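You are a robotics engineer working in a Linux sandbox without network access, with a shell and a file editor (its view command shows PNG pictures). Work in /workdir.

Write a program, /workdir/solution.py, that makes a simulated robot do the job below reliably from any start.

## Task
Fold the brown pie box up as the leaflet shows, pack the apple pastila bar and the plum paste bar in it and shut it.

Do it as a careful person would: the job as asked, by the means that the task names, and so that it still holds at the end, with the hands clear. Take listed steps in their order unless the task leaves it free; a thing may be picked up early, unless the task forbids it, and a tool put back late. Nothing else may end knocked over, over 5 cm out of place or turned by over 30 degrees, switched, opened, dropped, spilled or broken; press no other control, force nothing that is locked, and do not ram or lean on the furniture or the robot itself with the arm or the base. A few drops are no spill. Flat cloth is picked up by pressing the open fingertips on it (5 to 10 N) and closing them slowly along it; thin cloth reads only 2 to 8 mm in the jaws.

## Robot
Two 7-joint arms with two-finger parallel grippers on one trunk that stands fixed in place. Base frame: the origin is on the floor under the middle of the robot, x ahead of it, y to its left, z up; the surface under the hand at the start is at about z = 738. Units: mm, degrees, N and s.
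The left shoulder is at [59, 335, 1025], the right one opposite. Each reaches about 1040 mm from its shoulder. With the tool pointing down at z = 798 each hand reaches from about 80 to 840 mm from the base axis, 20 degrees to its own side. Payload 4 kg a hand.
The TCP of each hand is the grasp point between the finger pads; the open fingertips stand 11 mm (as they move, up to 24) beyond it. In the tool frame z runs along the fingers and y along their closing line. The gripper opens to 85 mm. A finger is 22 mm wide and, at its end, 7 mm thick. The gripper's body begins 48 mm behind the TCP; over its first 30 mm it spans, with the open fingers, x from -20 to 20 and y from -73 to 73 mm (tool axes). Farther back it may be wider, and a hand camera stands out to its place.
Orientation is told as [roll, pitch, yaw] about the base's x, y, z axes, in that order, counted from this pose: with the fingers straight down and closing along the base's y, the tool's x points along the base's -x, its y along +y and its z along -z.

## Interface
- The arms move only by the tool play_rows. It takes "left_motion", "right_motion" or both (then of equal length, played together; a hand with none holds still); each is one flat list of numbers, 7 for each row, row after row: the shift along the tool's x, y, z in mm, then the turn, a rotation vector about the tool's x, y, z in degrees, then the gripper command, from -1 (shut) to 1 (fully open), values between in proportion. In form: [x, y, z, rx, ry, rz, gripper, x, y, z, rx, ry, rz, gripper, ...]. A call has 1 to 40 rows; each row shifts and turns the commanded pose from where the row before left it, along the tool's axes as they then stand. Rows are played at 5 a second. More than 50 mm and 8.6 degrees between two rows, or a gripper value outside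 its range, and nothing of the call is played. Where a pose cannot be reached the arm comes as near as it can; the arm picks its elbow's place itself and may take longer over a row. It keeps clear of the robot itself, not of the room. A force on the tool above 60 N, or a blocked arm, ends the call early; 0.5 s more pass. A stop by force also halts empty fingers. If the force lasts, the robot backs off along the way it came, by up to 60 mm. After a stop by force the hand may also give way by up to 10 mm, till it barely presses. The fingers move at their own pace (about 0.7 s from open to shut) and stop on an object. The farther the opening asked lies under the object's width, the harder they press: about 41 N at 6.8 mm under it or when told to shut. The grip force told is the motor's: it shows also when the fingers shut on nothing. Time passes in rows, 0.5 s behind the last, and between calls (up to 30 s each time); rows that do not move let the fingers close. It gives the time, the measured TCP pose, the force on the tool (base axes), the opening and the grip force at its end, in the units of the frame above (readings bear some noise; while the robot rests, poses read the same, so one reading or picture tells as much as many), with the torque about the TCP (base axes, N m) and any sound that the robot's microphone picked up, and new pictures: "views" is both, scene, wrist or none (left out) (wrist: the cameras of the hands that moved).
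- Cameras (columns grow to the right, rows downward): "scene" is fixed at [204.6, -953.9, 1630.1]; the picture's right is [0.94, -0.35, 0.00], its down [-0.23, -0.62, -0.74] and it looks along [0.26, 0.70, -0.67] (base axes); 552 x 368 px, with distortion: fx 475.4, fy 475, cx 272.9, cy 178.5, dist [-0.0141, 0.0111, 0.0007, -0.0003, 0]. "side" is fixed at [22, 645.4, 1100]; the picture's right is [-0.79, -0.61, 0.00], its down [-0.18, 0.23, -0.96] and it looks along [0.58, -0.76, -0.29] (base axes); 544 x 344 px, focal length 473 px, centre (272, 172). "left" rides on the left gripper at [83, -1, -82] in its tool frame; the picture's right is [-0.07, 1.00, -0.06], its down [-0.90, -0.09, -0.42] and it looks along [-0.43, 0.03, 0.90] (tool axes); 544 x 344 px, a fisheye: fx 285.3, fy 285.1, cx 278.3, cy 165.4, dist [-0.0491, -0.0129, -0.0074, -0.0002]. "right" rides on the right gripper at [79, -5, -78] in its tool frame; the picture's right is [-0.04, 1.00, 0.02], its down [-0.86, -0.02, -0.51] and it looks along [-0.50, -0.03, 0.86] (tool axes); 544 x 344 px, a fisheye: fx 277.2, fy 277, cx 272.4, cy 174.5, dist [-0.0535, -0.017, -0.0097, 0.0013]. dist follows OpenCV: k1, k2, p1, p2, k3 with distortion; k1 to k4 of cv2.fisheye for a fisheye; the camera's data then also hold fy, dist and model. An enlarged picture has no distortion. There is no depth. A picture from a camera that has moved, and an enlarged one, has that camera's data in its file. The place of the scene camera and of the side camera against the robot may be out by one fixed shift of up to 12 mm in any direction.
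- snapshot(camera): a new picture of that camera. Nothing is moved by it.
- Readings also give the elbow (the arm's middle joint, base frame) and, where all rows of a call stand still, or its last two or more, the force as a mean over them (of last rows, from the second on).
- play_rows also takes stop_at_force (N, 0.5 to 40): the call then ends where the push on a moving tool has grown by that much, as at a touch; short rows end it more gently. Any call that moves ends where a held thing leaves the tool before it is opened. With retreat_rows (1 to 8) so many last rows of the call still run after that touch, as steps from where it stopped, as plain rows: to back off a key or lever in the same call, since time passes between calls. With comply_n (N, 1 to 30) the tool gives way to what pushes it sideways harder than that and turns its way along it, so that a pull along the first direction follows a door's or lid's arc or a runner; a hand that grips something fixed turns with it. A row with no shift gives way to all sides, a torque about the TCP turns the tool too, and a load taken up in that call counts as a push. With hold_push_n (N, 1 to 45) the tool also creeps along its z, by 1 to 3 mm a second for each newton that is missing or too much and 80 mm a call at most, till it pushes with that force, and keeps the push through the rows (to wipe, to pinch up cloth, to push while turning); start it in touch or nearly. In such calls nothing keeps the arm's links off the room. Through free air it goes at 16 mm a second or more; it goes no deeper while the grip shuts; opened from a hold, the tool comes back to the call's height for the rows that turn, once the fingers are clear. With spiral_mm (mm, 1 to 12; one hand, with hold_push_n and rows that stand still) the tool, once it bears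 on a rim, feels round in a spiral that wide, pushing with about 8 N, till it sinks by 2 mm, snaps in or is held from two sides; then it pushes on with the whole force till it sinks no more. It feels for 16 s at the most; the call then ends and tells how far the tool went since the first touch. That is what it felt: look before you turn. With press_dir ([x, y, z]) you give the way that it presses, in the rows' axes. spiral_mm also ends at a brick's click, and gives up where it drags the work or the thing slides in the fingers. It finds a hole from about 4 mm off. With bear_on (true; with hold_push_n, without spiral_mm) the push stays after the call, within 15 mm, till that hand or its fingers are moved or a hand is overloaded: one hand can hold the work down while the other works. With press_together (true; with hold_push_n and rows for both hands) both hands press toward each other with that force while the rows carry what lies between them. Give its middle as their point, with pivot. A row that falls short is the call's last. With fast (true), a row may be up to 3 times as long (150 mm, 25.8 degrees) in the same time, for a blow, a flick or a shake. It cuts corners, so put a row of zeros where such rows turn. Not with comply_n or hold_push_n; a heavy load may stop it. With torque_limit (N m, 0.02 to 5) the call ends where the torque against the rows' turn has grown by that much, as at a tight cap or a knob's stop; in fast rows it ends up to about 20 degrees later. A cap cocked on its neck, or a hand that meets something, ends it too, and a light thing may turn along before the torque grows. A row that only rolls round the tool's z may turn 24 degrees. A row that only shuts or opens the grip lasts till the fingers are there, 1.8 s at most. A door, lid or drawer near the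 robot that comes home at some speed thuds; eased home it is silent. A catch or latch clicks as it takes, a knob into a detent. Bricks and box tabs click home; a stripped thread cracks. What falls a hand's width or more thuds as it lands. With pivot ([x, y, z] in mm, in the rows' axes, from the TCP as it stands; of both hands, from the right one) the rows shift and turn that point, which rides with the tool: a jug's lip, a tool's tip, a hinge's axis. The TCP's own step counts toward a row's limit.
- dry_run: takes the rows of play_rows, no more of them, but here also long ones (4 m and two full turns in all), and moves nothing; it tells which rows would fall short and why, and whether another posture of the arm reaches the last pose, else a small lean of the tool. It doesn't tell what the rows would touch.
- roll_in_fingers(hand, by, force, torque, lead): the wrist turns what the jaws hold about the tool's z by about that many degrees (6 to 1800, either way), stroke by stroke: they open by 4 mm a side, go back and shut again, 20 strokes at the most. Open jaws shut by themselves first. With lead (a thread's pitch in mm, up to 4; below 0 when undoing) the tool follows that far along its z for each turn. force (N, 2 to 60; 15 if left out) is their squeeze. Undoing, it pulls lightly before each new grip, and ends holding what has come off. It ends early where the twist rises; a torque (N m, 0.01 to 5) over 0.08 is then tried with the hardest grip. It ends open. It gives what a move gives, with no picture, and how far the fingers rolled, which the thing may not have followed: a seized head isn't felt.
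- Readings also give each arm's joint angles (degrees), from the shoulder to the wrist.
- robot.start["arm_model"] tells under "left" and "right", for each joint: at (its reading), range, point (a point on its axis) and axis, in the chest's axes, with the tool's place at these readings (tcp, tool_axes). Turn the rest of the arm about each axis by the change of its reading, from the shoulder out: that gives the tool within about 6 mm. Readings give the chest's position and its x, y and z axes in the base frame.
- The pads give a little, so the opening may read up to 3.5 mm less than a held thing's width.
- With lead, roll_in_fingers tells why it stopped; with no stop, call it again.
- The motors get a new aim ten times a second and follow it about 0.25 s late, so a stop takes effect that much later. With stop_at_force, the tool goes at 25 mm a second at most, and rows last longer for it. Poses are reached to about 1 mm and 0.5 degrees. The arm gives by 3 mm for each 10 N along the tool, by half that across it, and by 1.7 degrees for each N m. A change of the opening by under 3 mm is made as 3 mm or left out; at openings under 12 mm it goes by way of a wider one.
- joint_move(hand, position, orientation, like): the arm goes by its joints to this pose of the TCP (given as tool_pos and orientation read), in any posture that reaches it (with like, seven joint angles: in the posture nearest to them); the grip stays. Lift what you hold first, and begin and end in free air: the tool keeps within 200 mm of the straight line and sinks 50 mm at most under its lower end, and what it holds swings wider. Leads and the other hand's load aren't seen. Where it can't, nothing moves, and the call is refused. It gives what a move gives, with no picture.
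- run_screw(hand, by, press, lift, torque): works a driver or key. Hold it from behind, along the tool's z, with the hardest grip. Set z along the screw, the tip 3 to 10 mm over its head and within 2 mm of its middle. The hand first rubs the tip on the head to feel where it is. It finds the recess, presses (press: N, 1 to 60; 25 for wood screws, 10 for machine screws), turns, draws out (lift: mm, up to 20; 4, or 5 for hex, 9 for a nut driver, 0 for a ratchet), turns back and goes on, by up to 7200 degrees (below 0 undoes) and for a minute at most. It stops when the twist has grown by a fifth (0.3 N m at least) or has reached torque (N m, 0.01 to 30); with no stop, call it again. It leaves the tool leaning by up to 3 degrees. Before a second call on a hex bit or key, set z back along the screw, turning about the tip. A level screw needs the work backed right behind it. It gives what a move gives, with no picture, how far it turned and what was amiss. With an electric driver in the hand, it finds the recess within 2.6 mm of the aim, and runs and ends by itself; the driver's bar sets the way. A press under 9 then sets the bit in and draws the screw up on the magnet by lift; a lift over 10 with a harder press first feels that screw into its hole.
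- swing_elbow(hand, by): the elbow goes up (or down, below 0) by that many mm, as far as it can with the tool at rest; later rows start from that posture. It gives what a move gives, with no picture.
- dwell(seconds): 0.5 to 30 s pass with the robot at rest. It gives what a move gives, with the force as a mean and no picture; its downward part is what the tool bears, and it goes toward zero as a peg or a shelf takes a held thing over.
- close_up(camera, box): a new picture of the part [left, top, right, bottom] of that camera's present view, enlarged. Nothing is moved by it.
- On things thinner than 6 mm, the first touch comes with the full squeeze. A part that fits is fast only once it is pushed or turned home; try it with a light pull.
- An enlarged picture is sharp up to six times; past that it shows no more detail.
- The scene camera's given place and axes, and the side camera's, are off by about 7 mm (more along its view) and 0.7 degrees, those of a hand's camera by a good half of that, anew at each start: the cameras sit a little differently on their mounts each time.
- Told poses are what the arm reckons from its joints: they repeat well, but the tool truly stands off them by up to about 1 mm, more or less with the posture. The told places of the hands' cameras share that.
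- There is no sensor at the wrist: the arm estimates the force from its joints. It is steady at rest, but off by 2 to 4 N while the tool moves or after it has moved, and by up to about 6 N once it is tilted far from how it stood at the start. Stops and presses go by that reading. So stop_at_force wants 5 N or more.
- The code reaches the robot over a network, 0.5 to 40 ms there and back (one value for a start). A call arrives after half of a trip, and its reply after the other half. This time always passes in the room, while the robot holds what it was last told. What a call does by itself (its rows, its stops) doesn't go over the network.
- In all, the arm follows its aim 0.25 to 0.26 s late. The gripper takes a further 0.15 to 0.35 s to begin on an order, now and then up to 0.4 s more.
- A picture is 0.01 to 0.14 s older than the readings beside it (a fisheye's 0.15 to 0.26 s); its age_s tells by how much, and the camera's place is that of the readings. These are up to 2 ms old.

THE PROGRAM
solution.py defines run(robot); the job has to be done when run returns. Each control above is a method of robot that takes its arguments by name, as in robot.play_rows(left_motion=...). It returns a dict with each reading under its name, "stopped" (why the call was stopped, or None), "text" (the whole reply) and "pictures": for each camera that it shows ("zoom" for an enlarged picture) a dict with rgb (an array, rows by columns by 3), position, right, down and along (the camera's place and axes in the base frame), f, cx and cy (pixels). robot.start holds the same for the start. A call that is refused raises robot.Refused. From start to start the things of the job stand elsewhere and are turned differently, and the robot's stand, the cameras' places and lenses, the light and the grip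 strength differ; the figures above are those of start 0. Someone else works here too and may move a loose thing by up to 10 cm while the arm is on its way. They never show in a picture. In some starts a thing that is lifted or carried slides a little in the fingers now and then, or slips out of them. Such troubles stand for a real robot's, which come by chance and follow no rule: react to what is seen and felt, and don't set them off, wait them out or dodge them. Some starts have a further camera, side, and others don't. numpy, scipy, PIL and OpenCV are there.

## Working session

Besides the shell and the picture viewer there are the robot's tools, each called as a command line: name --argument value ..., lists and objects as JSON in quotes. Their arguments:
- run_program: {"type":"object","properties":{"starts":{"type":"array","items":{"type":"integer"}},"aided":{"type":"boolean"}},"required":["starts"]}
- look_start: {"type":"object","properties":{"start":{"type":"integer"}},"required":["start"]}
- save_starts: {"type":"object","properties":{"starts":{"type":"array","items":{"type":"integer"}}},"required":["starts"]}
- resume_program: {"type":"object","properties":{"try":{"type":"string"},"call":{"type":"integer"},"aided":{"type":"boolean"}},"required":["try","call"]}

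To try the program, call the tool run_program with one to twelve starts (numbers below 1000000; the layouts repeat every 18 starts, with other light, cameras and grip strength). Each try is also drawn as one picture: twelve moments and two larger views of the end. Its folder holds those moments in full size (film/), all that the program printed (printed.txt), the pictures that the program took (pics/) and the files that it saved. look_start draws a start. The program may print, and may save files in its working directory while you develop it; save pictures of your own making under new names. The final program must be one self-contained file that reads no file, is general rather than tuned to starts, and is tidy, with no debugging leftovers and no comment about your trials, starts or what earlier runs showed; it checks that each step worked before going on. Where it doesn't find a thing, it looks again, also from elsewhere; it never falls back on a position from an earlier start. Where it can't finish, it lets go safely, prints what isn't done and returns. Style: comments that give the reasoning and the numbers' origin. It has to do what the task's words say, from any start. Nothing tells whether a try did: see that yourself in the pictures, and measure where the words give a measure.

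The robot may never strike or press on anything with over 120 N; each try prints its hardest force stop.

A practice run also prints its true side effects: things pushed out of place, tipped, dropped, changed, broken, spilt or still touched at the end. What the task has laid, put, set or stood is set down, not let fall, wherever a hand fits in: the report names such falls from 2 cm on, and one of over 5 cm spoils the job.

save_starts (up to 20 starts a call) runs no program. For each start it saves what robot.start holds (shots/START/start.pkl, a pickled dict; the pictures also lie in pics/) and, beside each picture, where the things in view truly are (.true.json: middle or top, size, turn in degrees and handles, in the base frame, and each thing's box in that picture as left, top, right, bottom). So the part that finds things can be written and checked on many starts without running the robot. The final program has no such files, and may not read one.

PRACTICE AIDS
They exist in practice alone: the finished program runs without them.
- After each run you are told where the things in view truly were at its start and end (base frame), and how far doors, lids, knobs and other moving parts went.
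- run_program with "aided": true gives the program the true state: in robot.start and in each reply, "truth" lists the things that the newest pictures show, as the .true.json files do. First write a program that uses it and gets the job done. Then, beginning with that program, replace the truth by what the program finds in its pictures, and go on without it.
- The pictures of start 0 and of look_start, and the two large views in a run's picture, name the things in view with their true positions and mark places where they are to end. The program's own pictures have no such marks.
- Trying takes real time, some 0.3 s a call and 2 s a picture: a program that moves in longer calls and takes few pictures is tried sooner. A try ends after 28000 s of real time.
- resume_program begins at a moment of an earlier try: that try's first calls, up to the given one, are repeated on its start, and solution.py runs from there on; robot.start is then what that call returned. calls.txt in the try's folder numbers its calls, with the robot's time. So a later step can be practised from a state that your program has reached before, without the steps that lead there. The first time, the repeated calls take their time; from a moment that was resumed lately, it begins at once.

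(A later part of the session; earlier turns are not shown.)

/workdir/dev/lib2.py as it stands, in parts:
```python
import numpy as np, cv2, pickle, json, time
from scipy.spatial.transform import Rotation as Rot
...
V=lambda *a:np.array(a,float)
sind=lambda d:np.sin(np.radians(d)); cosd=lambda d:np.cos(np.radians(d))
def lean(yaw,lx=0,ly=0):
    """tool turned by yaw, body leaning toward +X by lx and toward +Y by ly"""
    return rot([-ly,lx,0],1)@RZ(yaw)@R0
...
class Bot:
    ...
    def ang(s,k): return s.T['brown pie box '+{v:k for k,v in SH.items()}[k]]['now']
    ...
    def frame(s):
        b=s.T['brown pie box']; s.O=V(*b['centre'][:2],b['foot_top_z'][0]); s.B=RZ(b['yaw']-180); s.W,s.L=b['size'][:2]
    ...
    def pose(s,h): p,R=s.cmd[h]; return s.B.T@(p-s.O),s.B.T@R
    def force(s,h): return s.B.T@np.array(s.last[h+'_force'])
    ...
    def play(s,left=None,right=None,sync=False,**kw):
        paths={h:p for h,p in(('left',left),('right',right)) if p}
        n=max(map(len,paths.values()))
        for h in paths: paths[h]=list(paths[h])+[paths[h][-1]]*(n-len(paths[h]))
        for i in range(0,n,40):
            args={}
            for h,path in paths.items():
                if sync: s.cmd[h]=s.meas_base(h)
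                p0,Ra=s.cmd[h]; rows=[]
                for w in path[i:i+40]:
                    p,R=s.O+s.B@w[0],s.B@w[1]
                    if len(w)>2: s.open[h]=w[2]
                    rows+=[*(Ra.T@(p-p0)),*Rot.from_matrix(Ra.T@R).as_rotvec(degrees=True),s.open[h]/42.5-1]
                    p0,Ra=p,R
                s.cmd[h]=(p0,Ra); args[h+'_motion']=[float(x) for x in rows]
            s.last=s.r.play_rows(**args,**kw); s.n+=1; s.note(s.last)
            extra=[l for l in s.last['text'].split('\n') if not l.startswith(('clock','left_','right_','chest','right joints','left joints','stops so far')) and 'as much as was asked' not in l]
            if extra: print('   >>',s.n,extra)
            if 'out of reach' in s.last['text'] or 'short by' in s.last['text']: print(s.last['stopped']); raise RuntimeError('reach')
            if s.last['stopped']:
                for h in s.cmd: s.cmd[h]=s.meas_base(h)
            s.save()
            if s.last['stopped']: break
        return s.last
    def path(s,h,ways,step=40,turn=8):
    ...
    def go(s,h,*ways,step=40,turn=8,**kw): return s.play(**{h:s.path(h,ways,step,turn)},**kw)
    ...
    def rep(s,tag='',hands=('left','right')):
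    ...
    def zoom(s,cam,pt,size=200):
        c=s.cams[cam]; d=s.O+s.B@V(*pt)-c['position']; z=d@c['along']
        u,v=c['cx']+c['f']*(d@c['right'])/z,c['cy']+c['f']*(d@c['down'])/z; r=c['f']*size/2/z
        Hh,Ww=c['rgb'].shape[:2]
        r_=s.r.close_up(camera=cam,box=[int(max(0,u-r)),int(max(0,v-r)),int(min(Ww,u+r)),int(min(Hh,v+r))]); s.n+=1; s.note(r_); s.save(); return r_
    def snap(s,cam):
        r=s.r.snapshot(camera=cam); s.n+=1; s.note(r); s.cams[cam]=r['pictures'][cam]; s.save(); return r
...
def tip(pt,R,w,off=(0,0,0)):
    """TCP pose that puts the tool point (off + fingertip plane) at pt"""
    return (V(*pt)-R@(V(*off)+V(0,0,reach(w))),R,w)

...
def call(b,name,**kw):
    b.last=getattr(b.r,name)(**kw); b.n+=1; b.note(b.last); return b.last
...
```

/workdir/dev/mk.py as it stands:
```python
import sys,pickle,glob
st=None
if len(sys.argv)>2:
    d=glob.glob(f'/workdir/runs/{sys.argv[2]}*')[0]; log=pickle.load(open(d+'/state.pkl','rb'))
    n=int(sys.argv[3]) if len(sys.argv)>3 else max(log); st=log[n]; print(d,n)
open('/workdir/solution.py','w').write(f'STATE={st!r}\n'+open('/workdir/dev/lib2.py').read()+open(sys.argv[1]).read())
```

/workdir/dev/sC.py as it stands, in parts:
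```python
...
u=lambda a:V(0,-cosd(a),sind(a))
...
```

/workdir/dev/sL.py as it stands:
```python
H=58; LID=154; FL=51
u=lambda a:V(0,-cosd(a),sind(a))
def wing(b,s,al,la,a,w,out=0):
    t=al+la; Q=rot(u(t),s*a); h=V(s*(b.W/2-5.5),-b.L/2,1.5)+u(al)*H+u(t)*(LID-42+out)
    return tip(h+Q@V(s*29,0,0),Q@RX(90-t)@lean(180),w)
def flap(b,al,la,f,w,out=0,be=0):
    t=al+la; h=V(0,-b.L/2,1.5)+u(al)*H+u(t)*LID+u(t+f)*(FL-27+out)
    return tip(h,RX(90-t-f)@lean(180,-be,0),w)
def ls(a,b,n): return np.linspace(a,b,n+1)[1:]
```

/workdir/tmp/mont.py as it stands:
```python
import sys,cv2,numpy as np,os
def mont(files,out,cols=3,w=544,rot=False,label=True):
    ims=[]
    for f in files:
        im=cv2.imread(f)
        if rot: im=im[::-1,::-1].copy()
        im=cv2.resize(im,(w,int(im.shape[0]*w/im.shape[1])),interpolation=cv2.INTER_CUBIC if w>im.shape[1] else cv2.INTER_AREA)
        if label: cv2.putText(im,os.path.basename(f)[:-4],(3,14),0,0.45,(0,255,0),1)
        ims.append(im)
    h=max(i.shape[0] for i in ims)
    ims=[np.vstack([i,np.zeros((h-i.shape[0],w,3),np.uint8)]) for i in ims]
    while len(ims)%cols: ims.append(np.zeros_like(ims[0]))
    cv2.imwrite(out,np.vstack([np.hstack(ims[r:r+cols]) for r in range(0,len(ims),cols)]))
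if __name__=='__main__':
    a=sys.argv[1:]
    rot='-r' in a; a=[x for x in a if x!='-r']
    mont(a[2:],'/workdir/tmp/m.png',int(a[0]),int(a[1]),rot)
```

```bash
cd /workdir
cp dev/sC.py dev/s_lid1.py; python3 tmp/mont.py 3 600 runs/035*/pics/*zoom*.png
```

```text
(no output)
```

View /workdir/tmp/m.png

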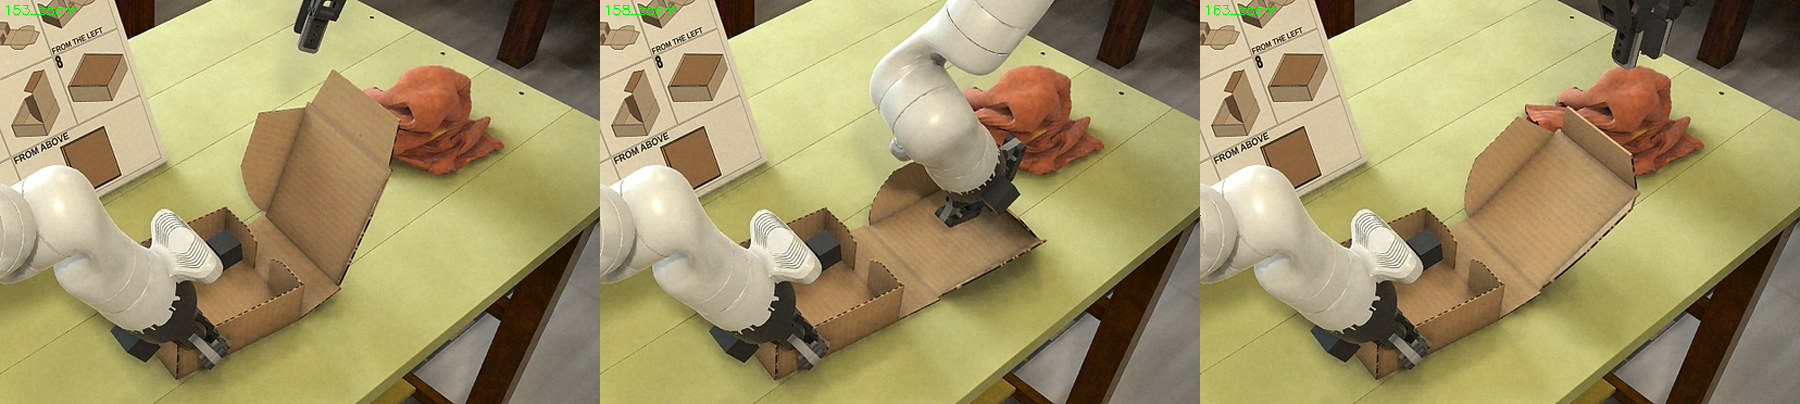

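```bash
cd /workdir; cat dev/sL.py - > dev/sC.py <<'E'
def run(robot):
    b=Bot(robot); b.frame(); W,L=b.W,b.L
    R=lean(90)
    b.go('right',tip((-120,-200,200),R,0))
    for s in (-1,1):
        al,la=b.ang('bw'),b.ang('lid')
        def at(x,n,k=1):
            t=(al+la)*k
            return tip(V(s*(W/2-5.5+x),-L/2,1.5)+u(al*k)*H+u(t)*85+u(t+90)*n,R,0,(0,7*s,0))
        def arc(a,k,r=33): return at(r*cosd(a)+1.5*sind(a),r*sind(a)-1.5*cosd(a),k)
        p=at(45,18); b.go('right',(p[0]+V(0,0,70),R,0),p,step=25)
        b.go('right',at(25,24),at(6,31),arc(100,1),arc(110,.8),arc(120,.4),arc(128,0),arc(140,0),arc(156,0),step=6); b.play(right=[arc(156,0)]*22); b.rep('over')
        b.go('right',arc(135,0),arc(115,.3),arc(90,.6),at(20,50,.8),at(20,100,.8),step=10); b.rep('off',[])
    RS=lean(90,0,36); p,_=b.pose('left'); b.play(left=[(p,RS,30)]*2); b.go('left',(p-RS[:,2]*90,RS),tip((0,L/2+30,110),lean(180,0,40),0)); b.frame()
    RT=lean(180,0,40); w=tip((0,L/2-4,68),RT,0,(0,-7,0)); b.go('left',w,w); p,_=b.pose('left')
    b.play(left=[(p,RT)]*14,hold_push_n=25,press_dir=list(RT.T@V(0,0,-1)),bear_on=True); b.rep('hold',['left'])
    al0,la0=b.ang('bw'),b.ang('lid'); R=lean(180,0,-35)
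    def lid(al,la,s,n=-1.5): return tip(V(0,-L/2,1.5)+u(al)*H+u(al+la)*s+u(al+la+90)*n,R,0,(0,-7,0))
    def corner(al,la,out=0):
        p=V(0,-L/2,1.5)+u(al)*H+u(al+la)*(LID+1.5)+V(0,-out,0)
        return tip(p,R,0,(0,-13.5,-28))
    p=corner(al0,la0,25); b.go('right',(p[0]+V(0,0,110),R,0),p,step=25)
    b.go('right',*[corner(*q) for q in np.linspace((al0,la0),(30,35),6)],step=10); b.rep('c',['right'])
    for al,la in ((40,45),(55,60),(65,70),(70,78),(70,86),(68,93),(68,99),(78,95),(86,91)):
        b.go('right',lid(al,la,126),step=6); b.rep(f'{al},{la}',['right'])
        if np.linalg.norm(b.force('right'))>15: b.zoom('scene',(0,0,50),300); return
    b.go('right',lid(90,90,128,0),lid(90,90,129,3),lid(90,90,129,3),step=2); b.rep('press'); call(b,'dwell',seconds=6); b.zoom('scene',(0,0,50),300)
    b.go('right',lid(90,90,128,-6),lid(90,90,128,-150),step=10); b.rep('off'); call(b,'dwell',seconds=3); b.snap('scene'); b.rep('end',[]); b.zoom('scene',(0,0,50),300)
E
python3 dev/mk.py dev/sC.py 035 123
```

```text
/workdir/runs/035_start16 123
```

resume_program --try "035_start16" --call 123 --aided true

```text
start 16: the program ran to its end; ended at 448 s after 24 calls; force stops 0; side effects: pie box lid is still touched; pie box roll is still touched; pie box flap is still touched; picture: runs/036_start16/film.png
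truly, at the start (base frame, mm): brown pie box middle [550.0, -223.0, 742.0], turned 166.0 degrees; apple pastila bar middle [498.0, 128.0, 761.0], turned 167.0 degrees; brown pie box inside top [550.0, -225.0, 743.0], turned 166.0 degrees; plum paste bar middle [519.0, 204.0, 761.0], turned 170.0 degrees; sweets board middle [517.0, 166.0, 747.0], turned 75.0 degrees; brown pie box right side middle [450.0, -199.0, 742.0], turned to -0.0 degrees (shut 90.0, open 0.0); brown pie box right back ear middle [424.0, -306.0, 742.0], turned to 0.0 degrees (shut 90.0, open 0.0); brown pie box back wall middle [524.0, -333.0, 742.0], turned to -0.0 degrees (shut 90.0, open 0.0); brown pie box right front ear middle [476.0, -93.0, 742.0], turned to -0.0 degrees (shut 90.0, open 0.0); brown pie box left side middle [651.0, -248.0, 742.0], turned to -0.0 degrees (shut 90.0, open 0.0); brown pie box front wall middle [577.0, -114.0, 742.0], turned to -0.0 degrees (shut 90.0, open 0.0); brown pie box left back ear middle [625.0, -354.0, 742.0], turned to 0.0 degrees (shut 90.0, open 0.0); brown pie box right lid wing middle [408.0, -420.0, 742.0], turned to 0.0 degrees (shut 90.0, open 0.0); brown pie box lid middle [499.0, -438.0, 742.0], turned to 0.0 degrees (shut 90.0, open 0.0); brown pie box wall top middle [584.0, -82.0, 742.0], turned to -0.0 degrees (shut 90.0, open 0.0); brown pie box inner wall middle [592.0, -51.0, 742.0], turned to 0.0 degrees (shut 90.0, open 0.0)
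truly, at the end (base frame, mm): brown pie box middle [573.0, -147.0, 742.0], turned 168.0 degrees; apple pastila bar middle [498.0, 128.0, 761.0], turned 167.0 degrees; brown pie box inside top [573.0, -149.0, 743.0], turned 168.0 degrees; plum paste bar middle [519.0, 204.0, 761.0], turned 170.0 degrees; brown pie box lid middle [561.0, -206.0, 819.0], turned to 109.0 degrees (shut 90.0, open 0.0); brown pie box wall top middle [589.0, -68.0, 799.0], turned to 94.8 degrees (shut 90.0, open 0.0); brown pie box inner wall middle [589.0, -72.0, 771.0], turned to 84.5 degrees (shut 90.0, open 0.0); brown pie box front wall middle [590.0, -65.0, 771.0], turned to 89.5 degrees (shut 90.0, open 0.0); brown pie box right side middle [501.0, -132.0, 771.0], turned to 91.3 degrees (shut 90.0, open 0.0); brown pie box right back ear middle [513.0, -218.0, 770.0], turned to 88.0 degrees (shut 90.0, open 0.0); brown pie box left front ear middle [633.0, -78.0, 770.0], turned to 89.6 degrees (shut 90.0, open 0.0); brown pie box left side middle [645.0, -162.0, 771.0], turned to 91.3 degrees (shut 90.0, open 0.0); brown pie box back wall middle [551.0, -251.0, 761.0], turned to 40.6 degrees (shut 90.0, open 0.0); brown pie box left back ear middle [600.0, -236.0, 770.0], turned to 88.0 degrees (shut 90.0, open 0.0); brown pie box lid flap middle [575.0, -140.0, 883.0], turned to -60.5 degrees (shut 90.0, open 0.0); brown pie box right lid wing middle [479.0, -177.0, 807.0], turned to 45.2 degrees (shut 90.0, open 0.0)
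truly, parts that move: brown pie box right side turns from 90 (shut) to 0 (open) degrees: -0 at the start, -0 to 91.3 on the way, 91.3 at the end; brown pie box right back ear turns from 90 (shut) to 0 (open) degrees: 0 at the start, 0 to 89.6 on the way, 88 at the end; brown pie box back wall turns from 90 (shut) to 0 (open) degrees: -0 at the start, -2.5 to 89.1 on the way, 40.6 at the end; brown pie box right front ear turns from 90 (shut) to 0 (open) degrees: -0 at the start, -0 to -0 on the way, -0 at the end; brown pie box left side turns from 90 (shut) to 0 (open) degrees: -0 at the start, -0 to 91.3 on the way, 91.3 at the end; brown pie box front wall turns from 90 (shut) to 0 (open) degrees: -0 at the start, -0 to 90.5 on the way, 89.5 at the end; brown pie box left back ear turns from 90 (shut) to 0 (open) degrees: 0 at the start, 0 to 89.6 on the way, 88 at the end; brown pie box right lid wing turns from 90 (shut) to 0 (open) degrees: 0 at the start, -0.1 to 139 on the way, 45.2 at the end
127 over | l e[1 1 -0] F[3 1 1] g3 | r e[1 1 1] F[-2 1 5] g0 | ns=90 lid=0 nw=139 box[3, 4, 2] y170 t0
128 off | bw=9 lid=13 nw=80 box[0, 0, 2] y168 t0
131 over | l e[-1 1 -0] F[-3 3 1] g3 | r e[1 0 2] F[2 1 6] g0 | ns=90 bw=0 lid=0 fwg=138 box[-3, -2, 2] y166 t0
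132 off | bw=6 lid=9 fwg=80 box[0, 0, 2] y168 t0
136 hold | l e[-0 -1 -11] F[-8 2 25] g0 | ffe=91 fw=90 wt=91 iw=88 box[0, 0, 2] y168 t0
138 c | r e[0 1 -1] F[-0 0 -1] g0 | wt=94 iw=85 bw=30 lid=37 box[0, 0, 2] y168 t0
139 40,45 | r e[0 0 -1] F[-2 -0 0] g0 | bw=40 lid=45 box[0, 0, 2] y168 t0
140 55,60 | r e[0 0 -1] F[-2 -0 0] g0 | bw=54 lid=60 box[0, 0, 2] y168 t0
141 65,70 | r e[-0 -1 -2] F[-1 -2 1] g0 | nw=77 fwg=77 box[5, 61, 2] y168 t0
142 70,78 | r e[0 -0 -2] F[-0 -1 1] g0 | bw=52 lid=72 nw=73 fwg=73 box[6, 72, 2] y168 t0
143 70,86 | r e[0 -1 -1] F[-0 -2 5] g0 | lid=83 nw=68 fwg=68 flap=60 box[6, 72, 2] y168 t0
144 68,93 | r e[0 -6 1] F[-1 -9 9] g0 | ffe=90 fw=90 bw=42 lid=95 nw=66 fwg=66 flap=40 box[6, 72, 2] y168 t0
145 68,99 | r e[0 -3 3] F[-2 -6 11] g0 | fs=91 bw=41 lid=105 nw=55 flap=-37 box[6, 72, 2] y168 t0
146 78,95 | r e[2 -9 9] F[-4 -18 23] g0 | lid=109 nw=45 flap=-60 box[8, 75, 2] y168 t0
```

```bash
cd /workdir; cp dev/sC.py dev/s_close1.py; ls runs/036*/pics runs/036*/film; python3 tmp/mont.py 2 700 runs/036*/pics/*zoom*.png runs/036*/film/1[0-2]*.png; python3 - <<'E'
import json,glob
for l in open(glob.glob('/workdir/runs/036*')[0]+'/readings.txt'):
    d=json.loads(l)
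    if d['n']>134: print(d['n'],d['left_tool_pos'],d['left_force'],d['left_orientation'])
E
```

```text
runs/036_start16/film:
00_274s.png
01_289s.png
02_305s.png
03_305s.png
04_325s.png
05_343s.png
06_367s.png
07_388s.png
08_411s.png
09_411s.png
10_434s.png
11_448s.png

runs/036_start16/pics:
190_zoom.json
190_zoom.png
135 [568.0, -131.0, 831.7] [0.6, 1.1, -0.2] [39.5, -0.1, 168.0]
136 [568.4, -132.3, 820.1] [-7.2, 4.0, 25.4] [40.6, 0.4, 167.8]
137 [568.5, -132.4, 819.8] [-6.9, 3.8, 25.0] [40.6, 0.5, 167.8]
138 [568.6, -132.5, 819.9] [-6.5, 3.4, 25.2] [40.6, 0.5, 167.8]
139 [568.7, -132.5, 819.9] [-6.4, 3.4, 25.0] [40.6, 0.5, 167.8]
140 [568.7, -132.6, 819.9] [-6.4, 3.2, 25.1] [40.6, 0.5, 167.8]
141 [567.8, -131.5, 799.5] [-2.7, 2.7, 18.3] [39.0, 0.2, 168.1]
142 [569.0, -131.1, 796.8] [-3.7, 3.0, 16.1] [38.3, 0.4, 168.3]
143 [569.0, -131.1, 796.9] [-3.6, 3.0, 16.2] [38.4, 0.4, 168.3]
144 [569.3, -130.3, 797.5] [-4.2, 4.9, 19.5] [38.9, 0.4, 168.3]
145 [569.5, -130.8, 796.9] [-2.5, 2.5, 17.3] [38.3, 0.4, 168.3]
146 [571.7, -128.0, 796.9] [-0.4, 4.5, 16.7] [38.5, 0.5, 168.4]
147 [571.7, -128.0, 796.9] [-0.4, 4.5, 16.7] [38.5, 0.5, 168.4]
```

View /workdir/tmp/m.png

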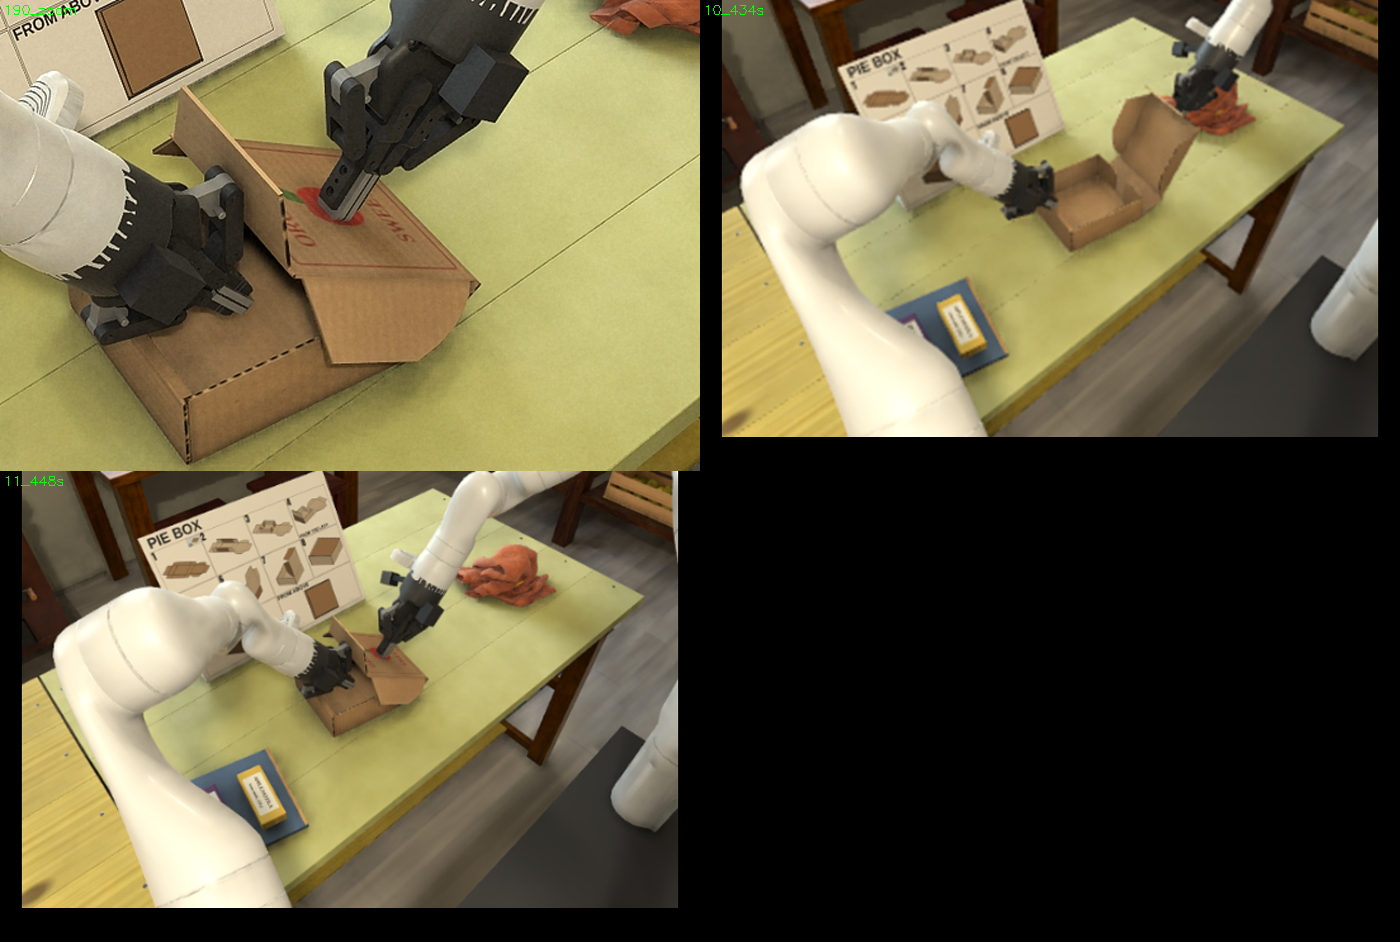

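```bash
cd /workdir
cat dev/sL.py - > dev/sC.py <<'E'
def run(robot):
    b=Bot(robot); b.frame(); W,L=b.W,b.L
    R=lean(90)
    for s in (1,-1):
        al,la=b.ang('bw'),b.ang('lid')
        def at(x,n,k=1):
            t=(al+la)*k
            return tip(V(s*(W/2-5.5+x),-L/2,1.5)+u(al*k)*H+u(t)*70+u(t+90)*n,R,0,(0,7*s,0))
        def arc(a,k,r=38): return at(r*cosd(a)+1.5*sind(a),r*sind(a)-1.5*cosd(a),k)
        p=at(30,24); b.go('right',(p[0]+V(0,0,70),R,0),p,step=25)
        b.go('right',at(6,31),arc(100,1),arc(110,.8),arc(120,.4),arc(128,0),arc(140,0),arc(156,0),arc(176,0),step=6); b.play(right=[arc(176,0)]*24); b.rep('over')
        b.go('right',arc(135,0),arc(115,.3),arc(90,.6),at(20,50,.8),at(20,100,.8),step=10); b.rep('off',[]); b.frame()
    RS=lean(90,0,36); p,_=b.pose('left'); b.play(left=[(p,RS,30)]*2)
    R2=lean(270,0,40)
    def at(d,w): return tip(V(-W/2,48,41)-R2[:,2]*d,R2,w)
    b.go('left',(p-RS[:,2]*90,RS),(at(70,30)[0],lean(180,0,40),30),at(70,30),at(0,30)); b.play(left=[at(0,0)]*3); b.rep('pinch',['left']); b.frame()
    al0,la0=b.ang('bw'),b.ang('lid'); R=lean(180,0,-35)
    def lid(al,la,s,n=-1.5): return tip(V(0,-L/2,1.5)+u(al)*H+u(al+la)*s+u(al+la+90)*n,R,0,(0,-7,0))
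    def corner(al,la,out=0):
        p=V(0,-L/2,1.5)+u(al)*H+u(al+la)*(LID+1.5)+V(0,-out,0)
        return tip(p,R,0,(0,-13.5,-20))
    p=corner(al0,la0,25); b.go('right',(p[0]+V(0,0,110),R,0),p,step=25)
    b.go('right',*[corner(*q) for q in np.linspace((al0,la0),(30,35),6)],step=10); b.rep('c',['right'])
    for al,la in ((40,45),(55,60),(65,70),(70,78),(70,86),(68,93),(68,99),(75,95)):
        b.go('right',lid(al,la,126),step=6); b.rep(f'{al},{la}',['right'])
        if np.linalg.norm(b.force('right'))>12: b.zoom('scene',(0,0,50),300); return
    b.zoom('scene',(0,0,50),300)
    b.play(left=[at(0,8)]*2); b.go('left',at(50,8),step=6); b.rep('out',['left']); RT=lean(180,0,50)
    b.go('left',tip((0,L/2+40,70),RT,0),tip((0,L/2+3,35),RT,0,(0,7,0))); b.rep('stop',['left'])
    b.go('right',lid(86,91,126),lid(90,90,128,0),lid(90,90,130,3),lid(90,90,130,3),step=2); b.rep('press'); call(b,'dwell',seconds=6); b.zoom('scene',(0,0,50),300)
    b.go('right',lid(90,90,128,-6),lid(90,90,128,-150),step=10); b.rep('off'); call(b,'dwell',seconds=3); b.snap('scene'); b.rep('end',[]); b.zoom('scene',(0,0,50),300)
E
python3 dev/mk.py dev/sC.py 036 132
```

```text
/workdir/runs/036_start16 132
```

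resume_program --try "036_start16" --call 132 --aided true

```text
start 16: the program ran to its end; ended at 504 s after 32 calls; force stops 0; side effects: the hand isn't clear of pie box; picture: runs/037_start16/film.png
truly, at the start (base frame, mm): brown pie box middle [550.0, -223.0, 742.0], turned 166.0 degrees; apple pastila bar middle [498.0, 128.0, 761.0], turned 167.0 degrees; brown pie box inside top [550.0, -225.0, 743.0], turned 166.0 degrees; plum paste bar middle [519.0, 204.0, 761.0], turned 170.0 degrees; sweets board middle [517.0, 166.0, 747.0], turned 75.0 degrees; brown pie box right side middle [450.0, -199.0, 742.0], turned to -0.0 degrees (shut 90.0, open 0.0); brown pie box right back ear middle [424.0, -306.0, 742.0], turned to 0.0 degrees (shut 90.0, open 0.0); brown pie box back wall middle [524.0, -333.0, 742.0], turned to -0.0 degrees (shut 90.0, open 0.0); brown pie box right front ear middle [476.0, -93.0, 742.0], turned to -0.0 degrees (shut 90.0, open 0.0); brown pie box left side middle [651.0, -248.0, 742.0], turned to -0.0 degrees (shut 90.0, open 0.0); brown pie box front wall middle [577.0, -114.0, 742.0], turned to -0.0 degrees (shut 90.0, open 0.0); brown pie box left back ear middle [625.0, -354.0, 742.0], turned to 0.0 degrees (shut 90.0, open 0.0); brown pie box right lid wing middle [408.0, -420.0, 742.0], turned to 0.0 degrees (shut 90.0, open 0.0); brown pie box lid middle [499.0, -438.0, 742.0], turned to 0.0 degrees (shut 90.0, open 0.0); brown pie box wall top middle [584.0, -82.0, 742.0], turned to -0.0 degrees (shut 90.0, open 0.0); brown pie box inner wall middle [592.0, -51.0, 742.0], turned to 0.0 degrees (shut 90.0, open 0.0)
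truly, at the end (base frame, mm): brown pie box middle [591.0, -35.0, 742.0], turned 167.0 degrees; apple pastila bar middle [498.0, 128.0, 761.0], turned 167.0 degrees; brown pie box inside top [591.0, -37.0, 743.0], turned 167.0 degrees; plum paste bar middle [519.0, 204.0, 761.0], turned 170.0 degrees; brown pie box left back ear middle [617.0, -125.0, 771.0], turned to 85.9 degrees (shut 90.0, open 0.0); brown pie box back wall middle [567.0, -145.0, 743.0], turned to 2.0 degrees (shut 90.0, open 0.0); brown pie box right back ear middle [530.0, -105.0, 770.0], turned to 87.4 degrees (shut 90.0, open 0.0); brown pie box left side middle [664.0, -51.0, 771.0], turned to 89.2 degrees (shut 90.0, open 0.0); brown pie box right side middle [519.0, -19.0, 771.0], turned to 91.3 degrees (shut 90.0, open 0.0); brown pie box lid middle [544.0, -246.0, 769.0], turned to 16.5 degrees (shut 90.0, open 0.0); brown pie box left lid wing middle [609.0, -257.0, 791.0], turned to 100.3 degrees (shut 90.0, open 0.0); brown pie box right lid wing middle [481.0, -228.0, 791.0], turned to 99.8 degrees (shut 90.0, open 0.0); brown pie box inner wall middle [608.0, 40.0, 771.0], turned to 88.7 degrees (shut 90.0, open 0.0); brown pie box wall top middle [609.0, 44.0, 800.0], turned to 90.6 degrees (shut 90.0, open 0.0); brown pie box front wall middle [609.0, 47.0, 771.0], turned to 89.5 degrees (shut 90.0, open 0.0); brown pie box right front ear middle [565.0, 53.0, 770.0], turned to 89.6 degrees (shut 90.0, open 0.0)
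truly, parts that move: brown pie box right side turns from 90 (shut) to 0 (open) degrees: -0 at the start, -0 to 91.3 on the way, 91.3 at the end; brown pie box right back ear turns from 90 (shut) to 0 (open) degrees: 0 at the start, 0 to 87.8 on the way, 87.4 at the end; brown pie box back wall turns from 90 (shut) to 0 (open) degrees: -0 at the start, -0 to 16.3 on the way, 2 at the end; brown pie box right front ear turns from 90 (shut) to 0 (open) degrees: -0 at the start, -0 to 90.3 on the way, 89.6 at the end; brown pie box left side turns from 90 (shut) to 0 (open) degrees: -0 at the start, -0 to 89.2 on the way, 89.2 at the end; brown pie box front wall turns from 90 (shut) to 0 (open) degrees: -0 at the start, -0 to 90.4 on the way, 89.5 at the end; brown pie box left back ear turns from 90 (shut) to 0 (open) degrees: 0 at the start, 0 to 87.7 on the way, 85.9 at the end; brown pie box right lid wing turns from 90 (shut) to 0 (open) degrees: 0 at the start, 0 to 170.6 on the way, 99.8 at the end
135 over | l e[-1 -0 -0] F[-2 1 1] g3 | r e[1 0 1] F[0 -1 4] g0 | fwg=171 box[-2, -2, 2] y167 t0
136 off | lid=4 fwg=100 box[0, 0, 2] y168 t0
139 over | l e[1 1 -0] F[3 2 2] g3 | r e[3 -0 2] F[-2 -0 5] g0 | lid=0 nw=171 box[2, 4, 2] y170 t0
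140 off | lid=4 nw=100 box[0, 0, 2] y168 t0
   >> 143 ['stopped in row 1 (left hand): the held thing left the tool; the commanded pose is now the measured one']
143 pinch | l e[0 0 0] F[0 0 -1] g30 | wt=91 iw=89 bw=1 lid=7 box[1, -15, 2] y167 t0
145 c | r e[-0 -0 0] F[0 -2 -0] g0 | lid=27 box[-2, 49, 2] y167 t0
146 40,45 | r e[-0 -0 0] F[0 -1 1] g0 | bw=16 lid=30 flap=73 box[-2, 89, 2] y167 t0
147 55,60 | r e[-0 -0 -1] F[-1 -0 -0] g0 | bw=15 flap=74 box[-3, 165, 2] y167 t0
148 65,70 | r e[-1 -1 -1] F[-0 -1 1] g0 | bw=8 lid=35 flap=99 box[-4, 203, 2] y167 t0
149 70,78 | r e[-1 -1 -1] F[-0 -1 2] g0 | bw=0 lid=42 flap=127 box[-3, 204, 2] y167 t0
150 70,86 | r e[-0 -1 -0] F[-1 0 -0] g0 | bw=2 lid=17 flap=72 box[-3, 204, 2] y167 t0
151 68,93 | r e[-0 -1 -1] F[-1 -0 -0] g0 |  box[-3, 204, 2] y167 t0
152 68,99 | r e[-0 -0 -0] F[-1 0 1] g0 |  box[-3, 204, 2] y167 t0
153 75,95 | r e[-1 -0 -1] F[-2 -1 0] g0 |  box[-3, 204, 2] y167 t0
156 out | l e[1 1 1] F[-0 0 -0] g30 |  box[-3, 204, 2] y167 t0
157 stop | l e[1 0 1] F[-0 2 1] g30 | fbe=86 box[-3, 204, 2] y167 t0
158 press | l e[1 1 1] F[-0 2 0] g30 | r e[0 -0 -0] F[-2 -0 1] g0 |  box[-3, 204, 2] y167 t0
161 off | l e[1 1 1] F[-0 1 0] g30 | r e[-1 -1 0] F[-1 -0 -2] g0 |  box[-3, 204, 2] y167 t0
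163 end |  box[-3, 204, 2] y167 t0
```

```bash
cd /workdir
python3 - <<'E'
s=open('dev/lib2.py').read()
s=s.replace("        for i in range(0,n,40):\n            args={}","        i=0\n        while i<n:\n            args={}")
s=s.replace("            if s.last['stopped']: break\n","            if s.last['stopped'] and 'held thing left' in s.last['text']:\n                i+=int(re.search(r'stopped in row (\\d+)',s.last['text'])[1])-1; continue\n            if s.last['stopped']: break\n            i+=40\n")
s=s.replace("import numpy as np, cv2, pickle, json, time","import numpy as np, cv2, pickle, json, time, re")
open('dev/lib2.py','w').write(s)
s=open('dev/sC.py').read()
a=s.index("    for s in (1,-1):"); c=s.index("    RS=lean(90,0,36)")
s=s[:a]+s[c:]
s=s.replace("V(-W/2,48,41)","V(-W/2,36,41)")
open('dev/sC.py','w').write(s)
E
python3 dev/mk.py dev/sC.py 037 140
```

```text
/workdir/runs/037_start16 140
```

resume_program --try "037_start16" --call 140 --aided true

```text
start 16: the program ran to its end; ended at 477 s after 11 calls; force stops 0; side effects: pie box lid is still touched; pie box right side is still touched; pie box flap is still touched; picture: runs/038_start16/film.png
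truly, at the start (base frame, mm): brown pie box middle [550.0, -223.0, 742.0], turned 166.0 degrees; apple pastila bar middle [498.0, 128.0, 761.0], turned 167.0 degrees; brown pie box inside top [550.0, -225.0, 743.0], turned 166.0 degrees; plum paste bar middle [519.0, 204.0, 761.0], turned 170.0 degrees; sweets board middle [517.0, 166.0, 747.0], turned 75.0 degrees; brown pie box right side middle [450.0, -199.0, 742.0], turned to -0.0 degrees (shut 90.0, open 0.0); brown pie box right back ear middle [424.0, -306.0, 742.0], turned to 0.0 degrees (shut 90.0, open 0.0); brown pie box back wall middle [524.0, -333.0, 742.0], turned to -0.0 degrees (shut 90.0, open 0.0); brown pie box right front ear middle [476.0, -93.0, 742.0], turned to -0.0 degrees (shut 90.0, open 0.0); brown pie box left side middle [651.0, -248.0, 742.0], turned to -0.0 degrees (shut 90.0, open 0.0); brown pie box front wall middle [577.0, -114.0, 742.0], turned to -0.0 degrees (shut 90.0, open 0.0); brown pie box left back ear middle [625.0, -354.0, 742.0], turned to 0.0 degrees (shut 90.0, open 0.0); brown pie box right lid wing middle [408.0, -420.0, 742.0], turned to 0.0 degrees (shut 90.0, open 0.0); brown pie box lid middle [499.0, -438.0, 742.0], turned to 0.0 degrees (shut 90.0, open 0.0); brown pie box wall top middle [584.0, -82.0, 742.0], turned to -0.0 degrees (shut 90.0, open 0.0); brown pie box inner wall middle [592.0, -51.0, 742.0], turned to 0.0 degrees (shut 90.0, open 0.0)
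truly, at the end (base frame, mm): brown pie box middle [554.0, -214.0, 742.0], turned 169.0 degrees; apple pastila bar middle [498.0, 128.0, 761.0], turned 167.0 degrees; brown pie box inside top [553.0, -216.0, 743.0], turned 169.0 degrees; plum paste bar middle [519.0, 204.0, 761.0], turned 170.0 degrees; brown pie box lid middle [546.0, -255.0, 829.0], turned to 92.2 degrees (shut 90.0, open 0.0); brown pie box right front ear middle [524.0, -126.0, 771.0], turned to 89.6 degrees (shut 90.0, open 0.0); brown pie box right side middle [481.0, -200.0, 771.0], turned to 90.0 degrees (shut 90.0, open 0.0); brown pie box lid flap middle [563.0, -166.0, 853.0], turned to 57.1 degrees (shut 90.0, open 0.0); brown pie box wall top middle [569.0, -135.0, 800.0], turned to 86.5 degrees (shut 90.0, open 0.0); brown pie box right lid wing middle [491.0, -233.0, 813.0], turned to 120.6 degrees (shut 90.0, open 0.0); brown pie box left lid wing middle [606.0, -255.0, 812.0], turned to 117.3 degrees (shut 90.0, open 0.0); brown pie box inner wall middle [568.0, -138.0, 772.0], turned to 92.8 degrees (shut 90.0, open 0.0); brown pie box front wall middle [570.0, -131.0, 771.0], turned to 89.5 degrees (shut 90.0, open 0.0); brown pie box right back ear middle [483.0, -255.0, 771.0], turned to 154.9 degrees (shut 90.0, open 0.0); brown pie box left back ear middle [605.0, -278.0, 771.0], turned to 156.4 degrees (shut 90.0, open 0.0); brown pie box left side middle [627.0, -228.0, 771.0], turned to 89.0 degrees (shut 90.0, open 0.0)
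truly, parts that move: brown pie box right side turns from 90 (shut) to 0 (open) degrees: -0 at the start, -0 to 90.4 on the way, 90 at the end; brown pie box right back ear turns from 90 (shut) to 0 (open) degrees: 0 at the start, 0 to 154.9 on the way, 154.9 at the end; brown pie box back wall turns from 90 (shut) to 0 (open) degrees: -0 at the start, -0 to 62.8 on the way, 62.8 at the end; brown pie box right front ear turns from 90 (shut) to 0 (open) degrees: -0 at the start, -0 to 89.6 on the way, 89.6 at the end; brown pie box left side turns from 90 (shut) to 0 (open) degrees: -0 at the start, -0 to 89 on the way, 89 at the end; brown pie box front wall turns from 90 (shut) to 0 (open) degrees: -0 at the start, -0 to 89.5 on the way, 89.5 at the end; brown pie box left back ear turns from 90 (shut) to 0 (open) degrees: 0 at the start, 0 to 156.4 on the way, 156.4 at the end; brown pie box right lid wing turns from 90 (shut) to 0 (open) degrees: 0 at the start, 0 to 170.6 on the way, 120.6 at the end
143 pinch | l e[-0 0 1] F[1 1 -0] g3 | lid=4 nw=100 box[0, 0, 2] y168 t0
145 c | r e[2 1 -0] F[1 -2 2] g0 | lid=64 flap=72 box[0, 0, 2] y168 t0
146 40,45 | r e[2 1 -0] F[-1 -2 2] g0 | lid=79 flap=70 box[0, 0, 2] y168 t0
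147 55,60 | r e[2 1 -1] F[1 -1 -1] g0 | nbe=94 fbe=95 bw=48 lid=68 box[0, 1, 2] y168 t0
148 65,70 | r e[1 -0 -1] F[0 -1 3] g0 | nbe=142 fbe=144 bw=63 lid=72 nw=117 fwg=115 box[0, 1, 2] y169 t0
149 70,78 | r e[1 0 -1] F[0 -1 1] g0 | nbe=152 fbe=154 lid=80 nw=121 fwg=117 box[0, 1, 2] y168 t0
150 70,86 | r e[4 -6 4] F[-0 -11 12] g0 | nbe=155 fbe=156 lid=92 flap=57 box[3, 6, 2] y169 t0
```

```bash
cd /workdir
cat dev/sL.py - > dev/sC.py <<'E'
def run(robot):
    b=Bot(robot); b.frame(); W,L=b.W,b.L
    R=lean(180); al,la=b.ang('bw'),b.ang('lid')
    def fat(x,n,k=1):
        t=(al+la)*k
        return tip(V(0,-L/2,1.5)+u(al*k)*H+u(t)*(LID+x)+u(t+90)*n,R,0,(0,-7,0))
    def arc(a,k,r=40): return fat(r*cosd(a)+1.5*sind(a),r*sind(a)-1.5*cosd(a),k)
    p=fat(35,24); b.go('right',(p[0]+V(0,0,70),R,0),p,step=25)
    b.go('right',fat(6,33),arc(100,1),arc(110,.8),arc(120,.4),arc(128,0),arc(140,0),arc(156,0),arc(174,0),step=6); b.play(right=[arc(174,0)]*28); b.rep('over')
    b.go('right',arc(135,0),arc(115,.3),arc(90,.6),fat(20,40,.8),step=10); b.rep('off',[]); b.frame()
    R2=lean(270,0,40)
    def at(d,w): return tip(V(-W/2,36,41)-R2[:,2]*d,R2,w)
    al0,la0=b.ang('bw'),b.ang('lid'); R=lean(180,0,-40)
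    def lid(al,la,s,n=-1.5,y=0): return tip(V(0,-L/2+y,1.5)+u(al)*H+u(al+la)*s+u(al+la+90)*n,R,0,(0,-7 if al+la<140 else 7,0))
    def corner(al,la,out=0,d=20):
        p=V(0,-L/2,1.5)+u(al)*H+u(al+la)*(LID+1.5)+V(0,-out,0)
        w=tip(p,R,0,(0,-7-min(6.5,d/2),-d)); z=(w[0]+R@V(0,7,24.2))[2]
        return (w[0]+V(0,0,max(0,2-z)),R,0)
    b.go('right',corner(al0,la0,25,4),corner(al0,la0,0,4),step=10)
    b.go('right',*[corner(a,l,0,d) for a,l,d in np.linspace((al0,la0,4),(30,35,20),8)],step=10); b.rep('c',['right'])
    for al,la,s,y in ((40,45,126,0),(50,40,80,0),(75,20,45,0),(90,20,45,1),(90,45,60,2),(90,60,70,2),(90,70,75,2),(90,78,80,2)):
        b.go('right',lid(al,la,s,y=y),step=5); b.rep(f'{al},{la}',['right'])
        if np.linalg.norm(b.force('right'))>12: b.zoom('scene',(0,0,50),300); return
    b.zoom('scene',(0,0,50),300)
    b.play(left=[at(0,12)]*2); b.go('left',at(50,12),step=6); b.rep('out',['left']); RT=lean(180,0,50)
    b.go('left',tip((0,L/2+40,70),RT,0),tip((0,L/2+3,35),RT,0,(0,7,0))); b.rep('stop',['left'])
    b.go('right',lid(90,90,90,0),lid(90,90,95,3),lid(90,90,95,3),step=2); b.rep('press'); call(b,'dwell',seconds=6); b.zoom('scene',(0,0,50),300)
    b.go('right',lid(90,90,95,-6),lid(90,90,95,-150),step=10); b.rep('off'); call(b,'dwell',seconds=3); b.snap('scene'); b.rep('end',[]); b.zoom('scene',(0,0,50),300)
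E
python3 dev/mk.py dev/sC.py 038 143
```

```text
/workdir/runs/038_start16 143
```

resume_program --try "038_start16" --call 143 --aided true

```text
start 16: the program ran to its end; ended at 494 s after 14 calls; force stops 0; side effects: pie box lid is still touched; pie box right side is still touched; pie box flap is still touched; picture: runs/039_start16/film.png
truly, at the start (base frame, mm): brown pie box middle [550.0, -223.0, 742.0], turned 166.0 degrees; apple pastila bar middle [498.0, 128.0, 761.0], turned 167.0 degrees; brown pie box inside top [550.0, -225.0, 743.0], turned 166.0 degrees; plum paste bar middle [519.0, 204.0, 761.0], turned 170.0 degrees; sweets board middle [517.0, 166.0, 747.0], turned 75.0 degrees; brown pie box right side middle [450.0, -199.0, 742.0], turned to -0.0 degrees (shut 90.0, open 0.0); brown pie box right back ear middle [424.0, -306.0, 742.0], turned to 0.0 degrees (shut 90.0, open 0.0); brown pie box back wall middle [524.0, -333.0, 742.0], turned to -0.0 degrees (shut 90.0, open 0.0); brown pie box right front ear middle [476.0, -93.0, 742.0], turned to -0.0 degrees (shut 90.0, open 0.0); brown pie box left side middle [651.0, -248.0, 742.0], turned to -0.0 degrees (shut 90.0, open 0.0); brown pie box front wall middle [577.0, -114.0, 742.0], turned to -0.0 degrees (shut 90.0, open 0.0); brown pie box left back ear middle [625.0, -354.0, 742.0], turned to 0.0 degrees (shut 90.0, open 0.0); brown pie box right lid wing middle [408.0, -420.0, 742.0], turned to 0.0 degrees (shut 90.0, open 0.0); brown pie box lid middle [499.0, -438.0, 742.0], turned to 0.0 degrees (shut 90.0, open 0.0); brown pie box wall top middle [584.0, -82.0, 742.0], turned to -0.0 degrees (shut 90.0, open 0.0); brown pie box inner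 wall middle [592.0, -51.0, 742.0], turned to 0.0 degrees (shut 90.0, open 0.0)
truly, at the end (base frame, mm): brown pie box middle [553.0, -214.0, 742.0], turned 169.0 degrees; apple pastila bar middle [498.0, 128.0, 761.0], turned 167.0 degrees; brown pie box inside top [553.0, -216.0, 743.0], turned 169.0 degrees; plum paste bar middle [519.0, 204.0, 761.0], turned 170.0 degrees; brown pie box lid middle [551.0, -227.0, 839.0], turned to 58.5 degrees (shut 90.0, open 0.0); brown pie box right front ear middle [524.0, -127.0, 771.0], turned to 89.6 degrees (shut 90.0, open 0.0); brown pie box right lid wing middle [494.0, -203.0, 822.0], turned to 113.0 degrees (shut 90.0, open 0.0); brown pie box right side middle [480.0, -201.0, 771.0], turned to 89.9 degrees (shut 90.0, open 0.0); brown pie box left lid wing middle [614.0, -226.0, 822.0], turned to 111.6 degrees (shut 90.0, open 0.0); brown pie box wall top middle [568.0, -135.0, 800.0], turned to 86.5 degrees (shut 90.0, open 0.0); brown pie box inner wall middle [568.0, -139.0, 772.0], turned to 92.8 degrees (shut 90.0, open 0.0); brown pie box front wall middle [569.0, -132.0, 771.0], turned to 89.5 degrees (shut 90.0, open 0.0); brown pie box lid flap middle [564.0, -159.0, 853.0], turned to 117.9 degrees (shut 90.0, open 0.0); brown pie box back wall middle [538.0, -296.0, 771.0], turned to 92.0 degrees (shut 90.0, open 0.0); brown pie box right back ear middle [478.0, -253.0, 771.0], turned to 164.8 degrees (shut 90.0, open 0.0); brown pie box left back ear middle [609.0, -278.0, 771.0], turned to 164.4 degrees (shut 90.0, open 0.0)
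truly, parts that move: brown pie box right side turns from 90 (shut) to 0 (open) degrees: -0 at the start, -0 to 90.1 on the way, 89.9 at the end; brown pie box right back ear turns from 90 (shut) to 0 (open) degrees: 0 at the start, 0 to 164.8 on the way, 164.8 at the end; brown pie box back wall turns from 90 (shut) to 0 (open) degrees: -0 at the start, -0 to 92 on the way, 92 at the end; brown pie box right front ear turns from 90 (shut) to 0 (open) degrees: -0 at the start, -0 to 89.6 on the way, 89.6 at the end; brown pie box left side turns from 90 (shut) to 0 (open) degrees: -0 at the start, -0 to 89 on the way, 89 at the end; brown pie box front wall turns from 90 (shut) to 0 (open) degrees: -0 at the start, -0 to 89.5 on the way, 89.5 at the end; brown pie box left back ear turns from 90 (shut) to 0 (open) degrees: 0 at the start, 0 to 164.4 on the way, 164.4 at the end; brown pie box right lid wing turns from 90 (shut) to 0 (open) degrees: 0 at the start, 0 to 113.7 on the way, 113 at the end
146 over | l e[-0 1 1] F[-0 2 -1] g3 | r e[1 -1 0] F[-0 -2 5] g0 | nw=100 flap=172 box[1, 1, 2] y169 t0
147 off | lid=4 flap=102 box[1, 1, 2] y168 t0
149 c | r e[1 -0 -1] F[-1 -1 1] g0 | lid=64 flap=103 box[-1, 0, 2] y168 t0
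150 40,45 | r e[0 -1 0] F[-2 -2 1] g0 | lid=78 box[-1, 0, 2] y168 t0
151 50,40 | r e[1 -1 -1] F[-0 0 1] g0 | bw=37 lid=58 box[0, 0, 2] y168 t0
152 75,20 | r e[1 -2 0] F[-1 -2 3] g0 | fbe=90 bw=44 lid=70 box[0, 0, 2] y168 t0
153 90,20 | r e[2 -2 0] F[0 -4 4] g0 | nbe=140 fbe=141 bw=58 lid=71 nw=110 fwg=108 flap=102 box[0, 2, 2] y169 t0
154 90,45 | r e[1 -1 -0] F[-0 -2 -1] g0 | nbe=157 fbe=157 bw=76 lid=67 nw=114 fwg=112 box[0, 0, 2] y169 t0
155 90,60 | r e[1 -1 -1] F[-1 -3 2] g0 | nbe=164 fbe=164 bw=92 lid=58 flap=112 box[0, 1, 2] y169 t0
156 90,70 | r e[2 -6 7] F[-4 -13 17] g0 | flap=118 box[1, 4, 2] y169 t0
```

```bash
cd /workdir; python3 tmp/mont.py 2 700 runs/039*/pics/*zoom*.png runs/038*/pics/*zoom*.png; grep -h "bw=" runs/037*/printed.txt | head -3; sed -n 1,3p runs/038*/printed.txt
```

```text
143 pinch | l e[0 0 0] F[0 0 -1] g30 | wt=91 iw=89 bw=1 lid=7 box[1, -15, 2] y167 t0
146 40,45 | r e[-0 -0 0] F[0 -1 1] g0 | bw=16 lid=30 flap=73 box[-2, 89, 2] y167 t0
147 55,60 | r e[-0 -0 -1] F[-1 -0 -0] g0 | bw=15 flap=74 box[-3, 165, 2] y167 t0
143 pinch | l e[-0 0 1] F[1 1 -0] g3 | lid=4 nw=100 box[0, 0, 2] y168 t0
145 c | r e[2 1 -0] F[1 -2 2] g0 | lid=64 flap=72 box[0, 0, 2] y168 t0
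146 40,45 | r e[2 1 -0] F[-1 -2 2] g0 | lid=79 flap=70 box[0, 0, 2] y168 t0
```

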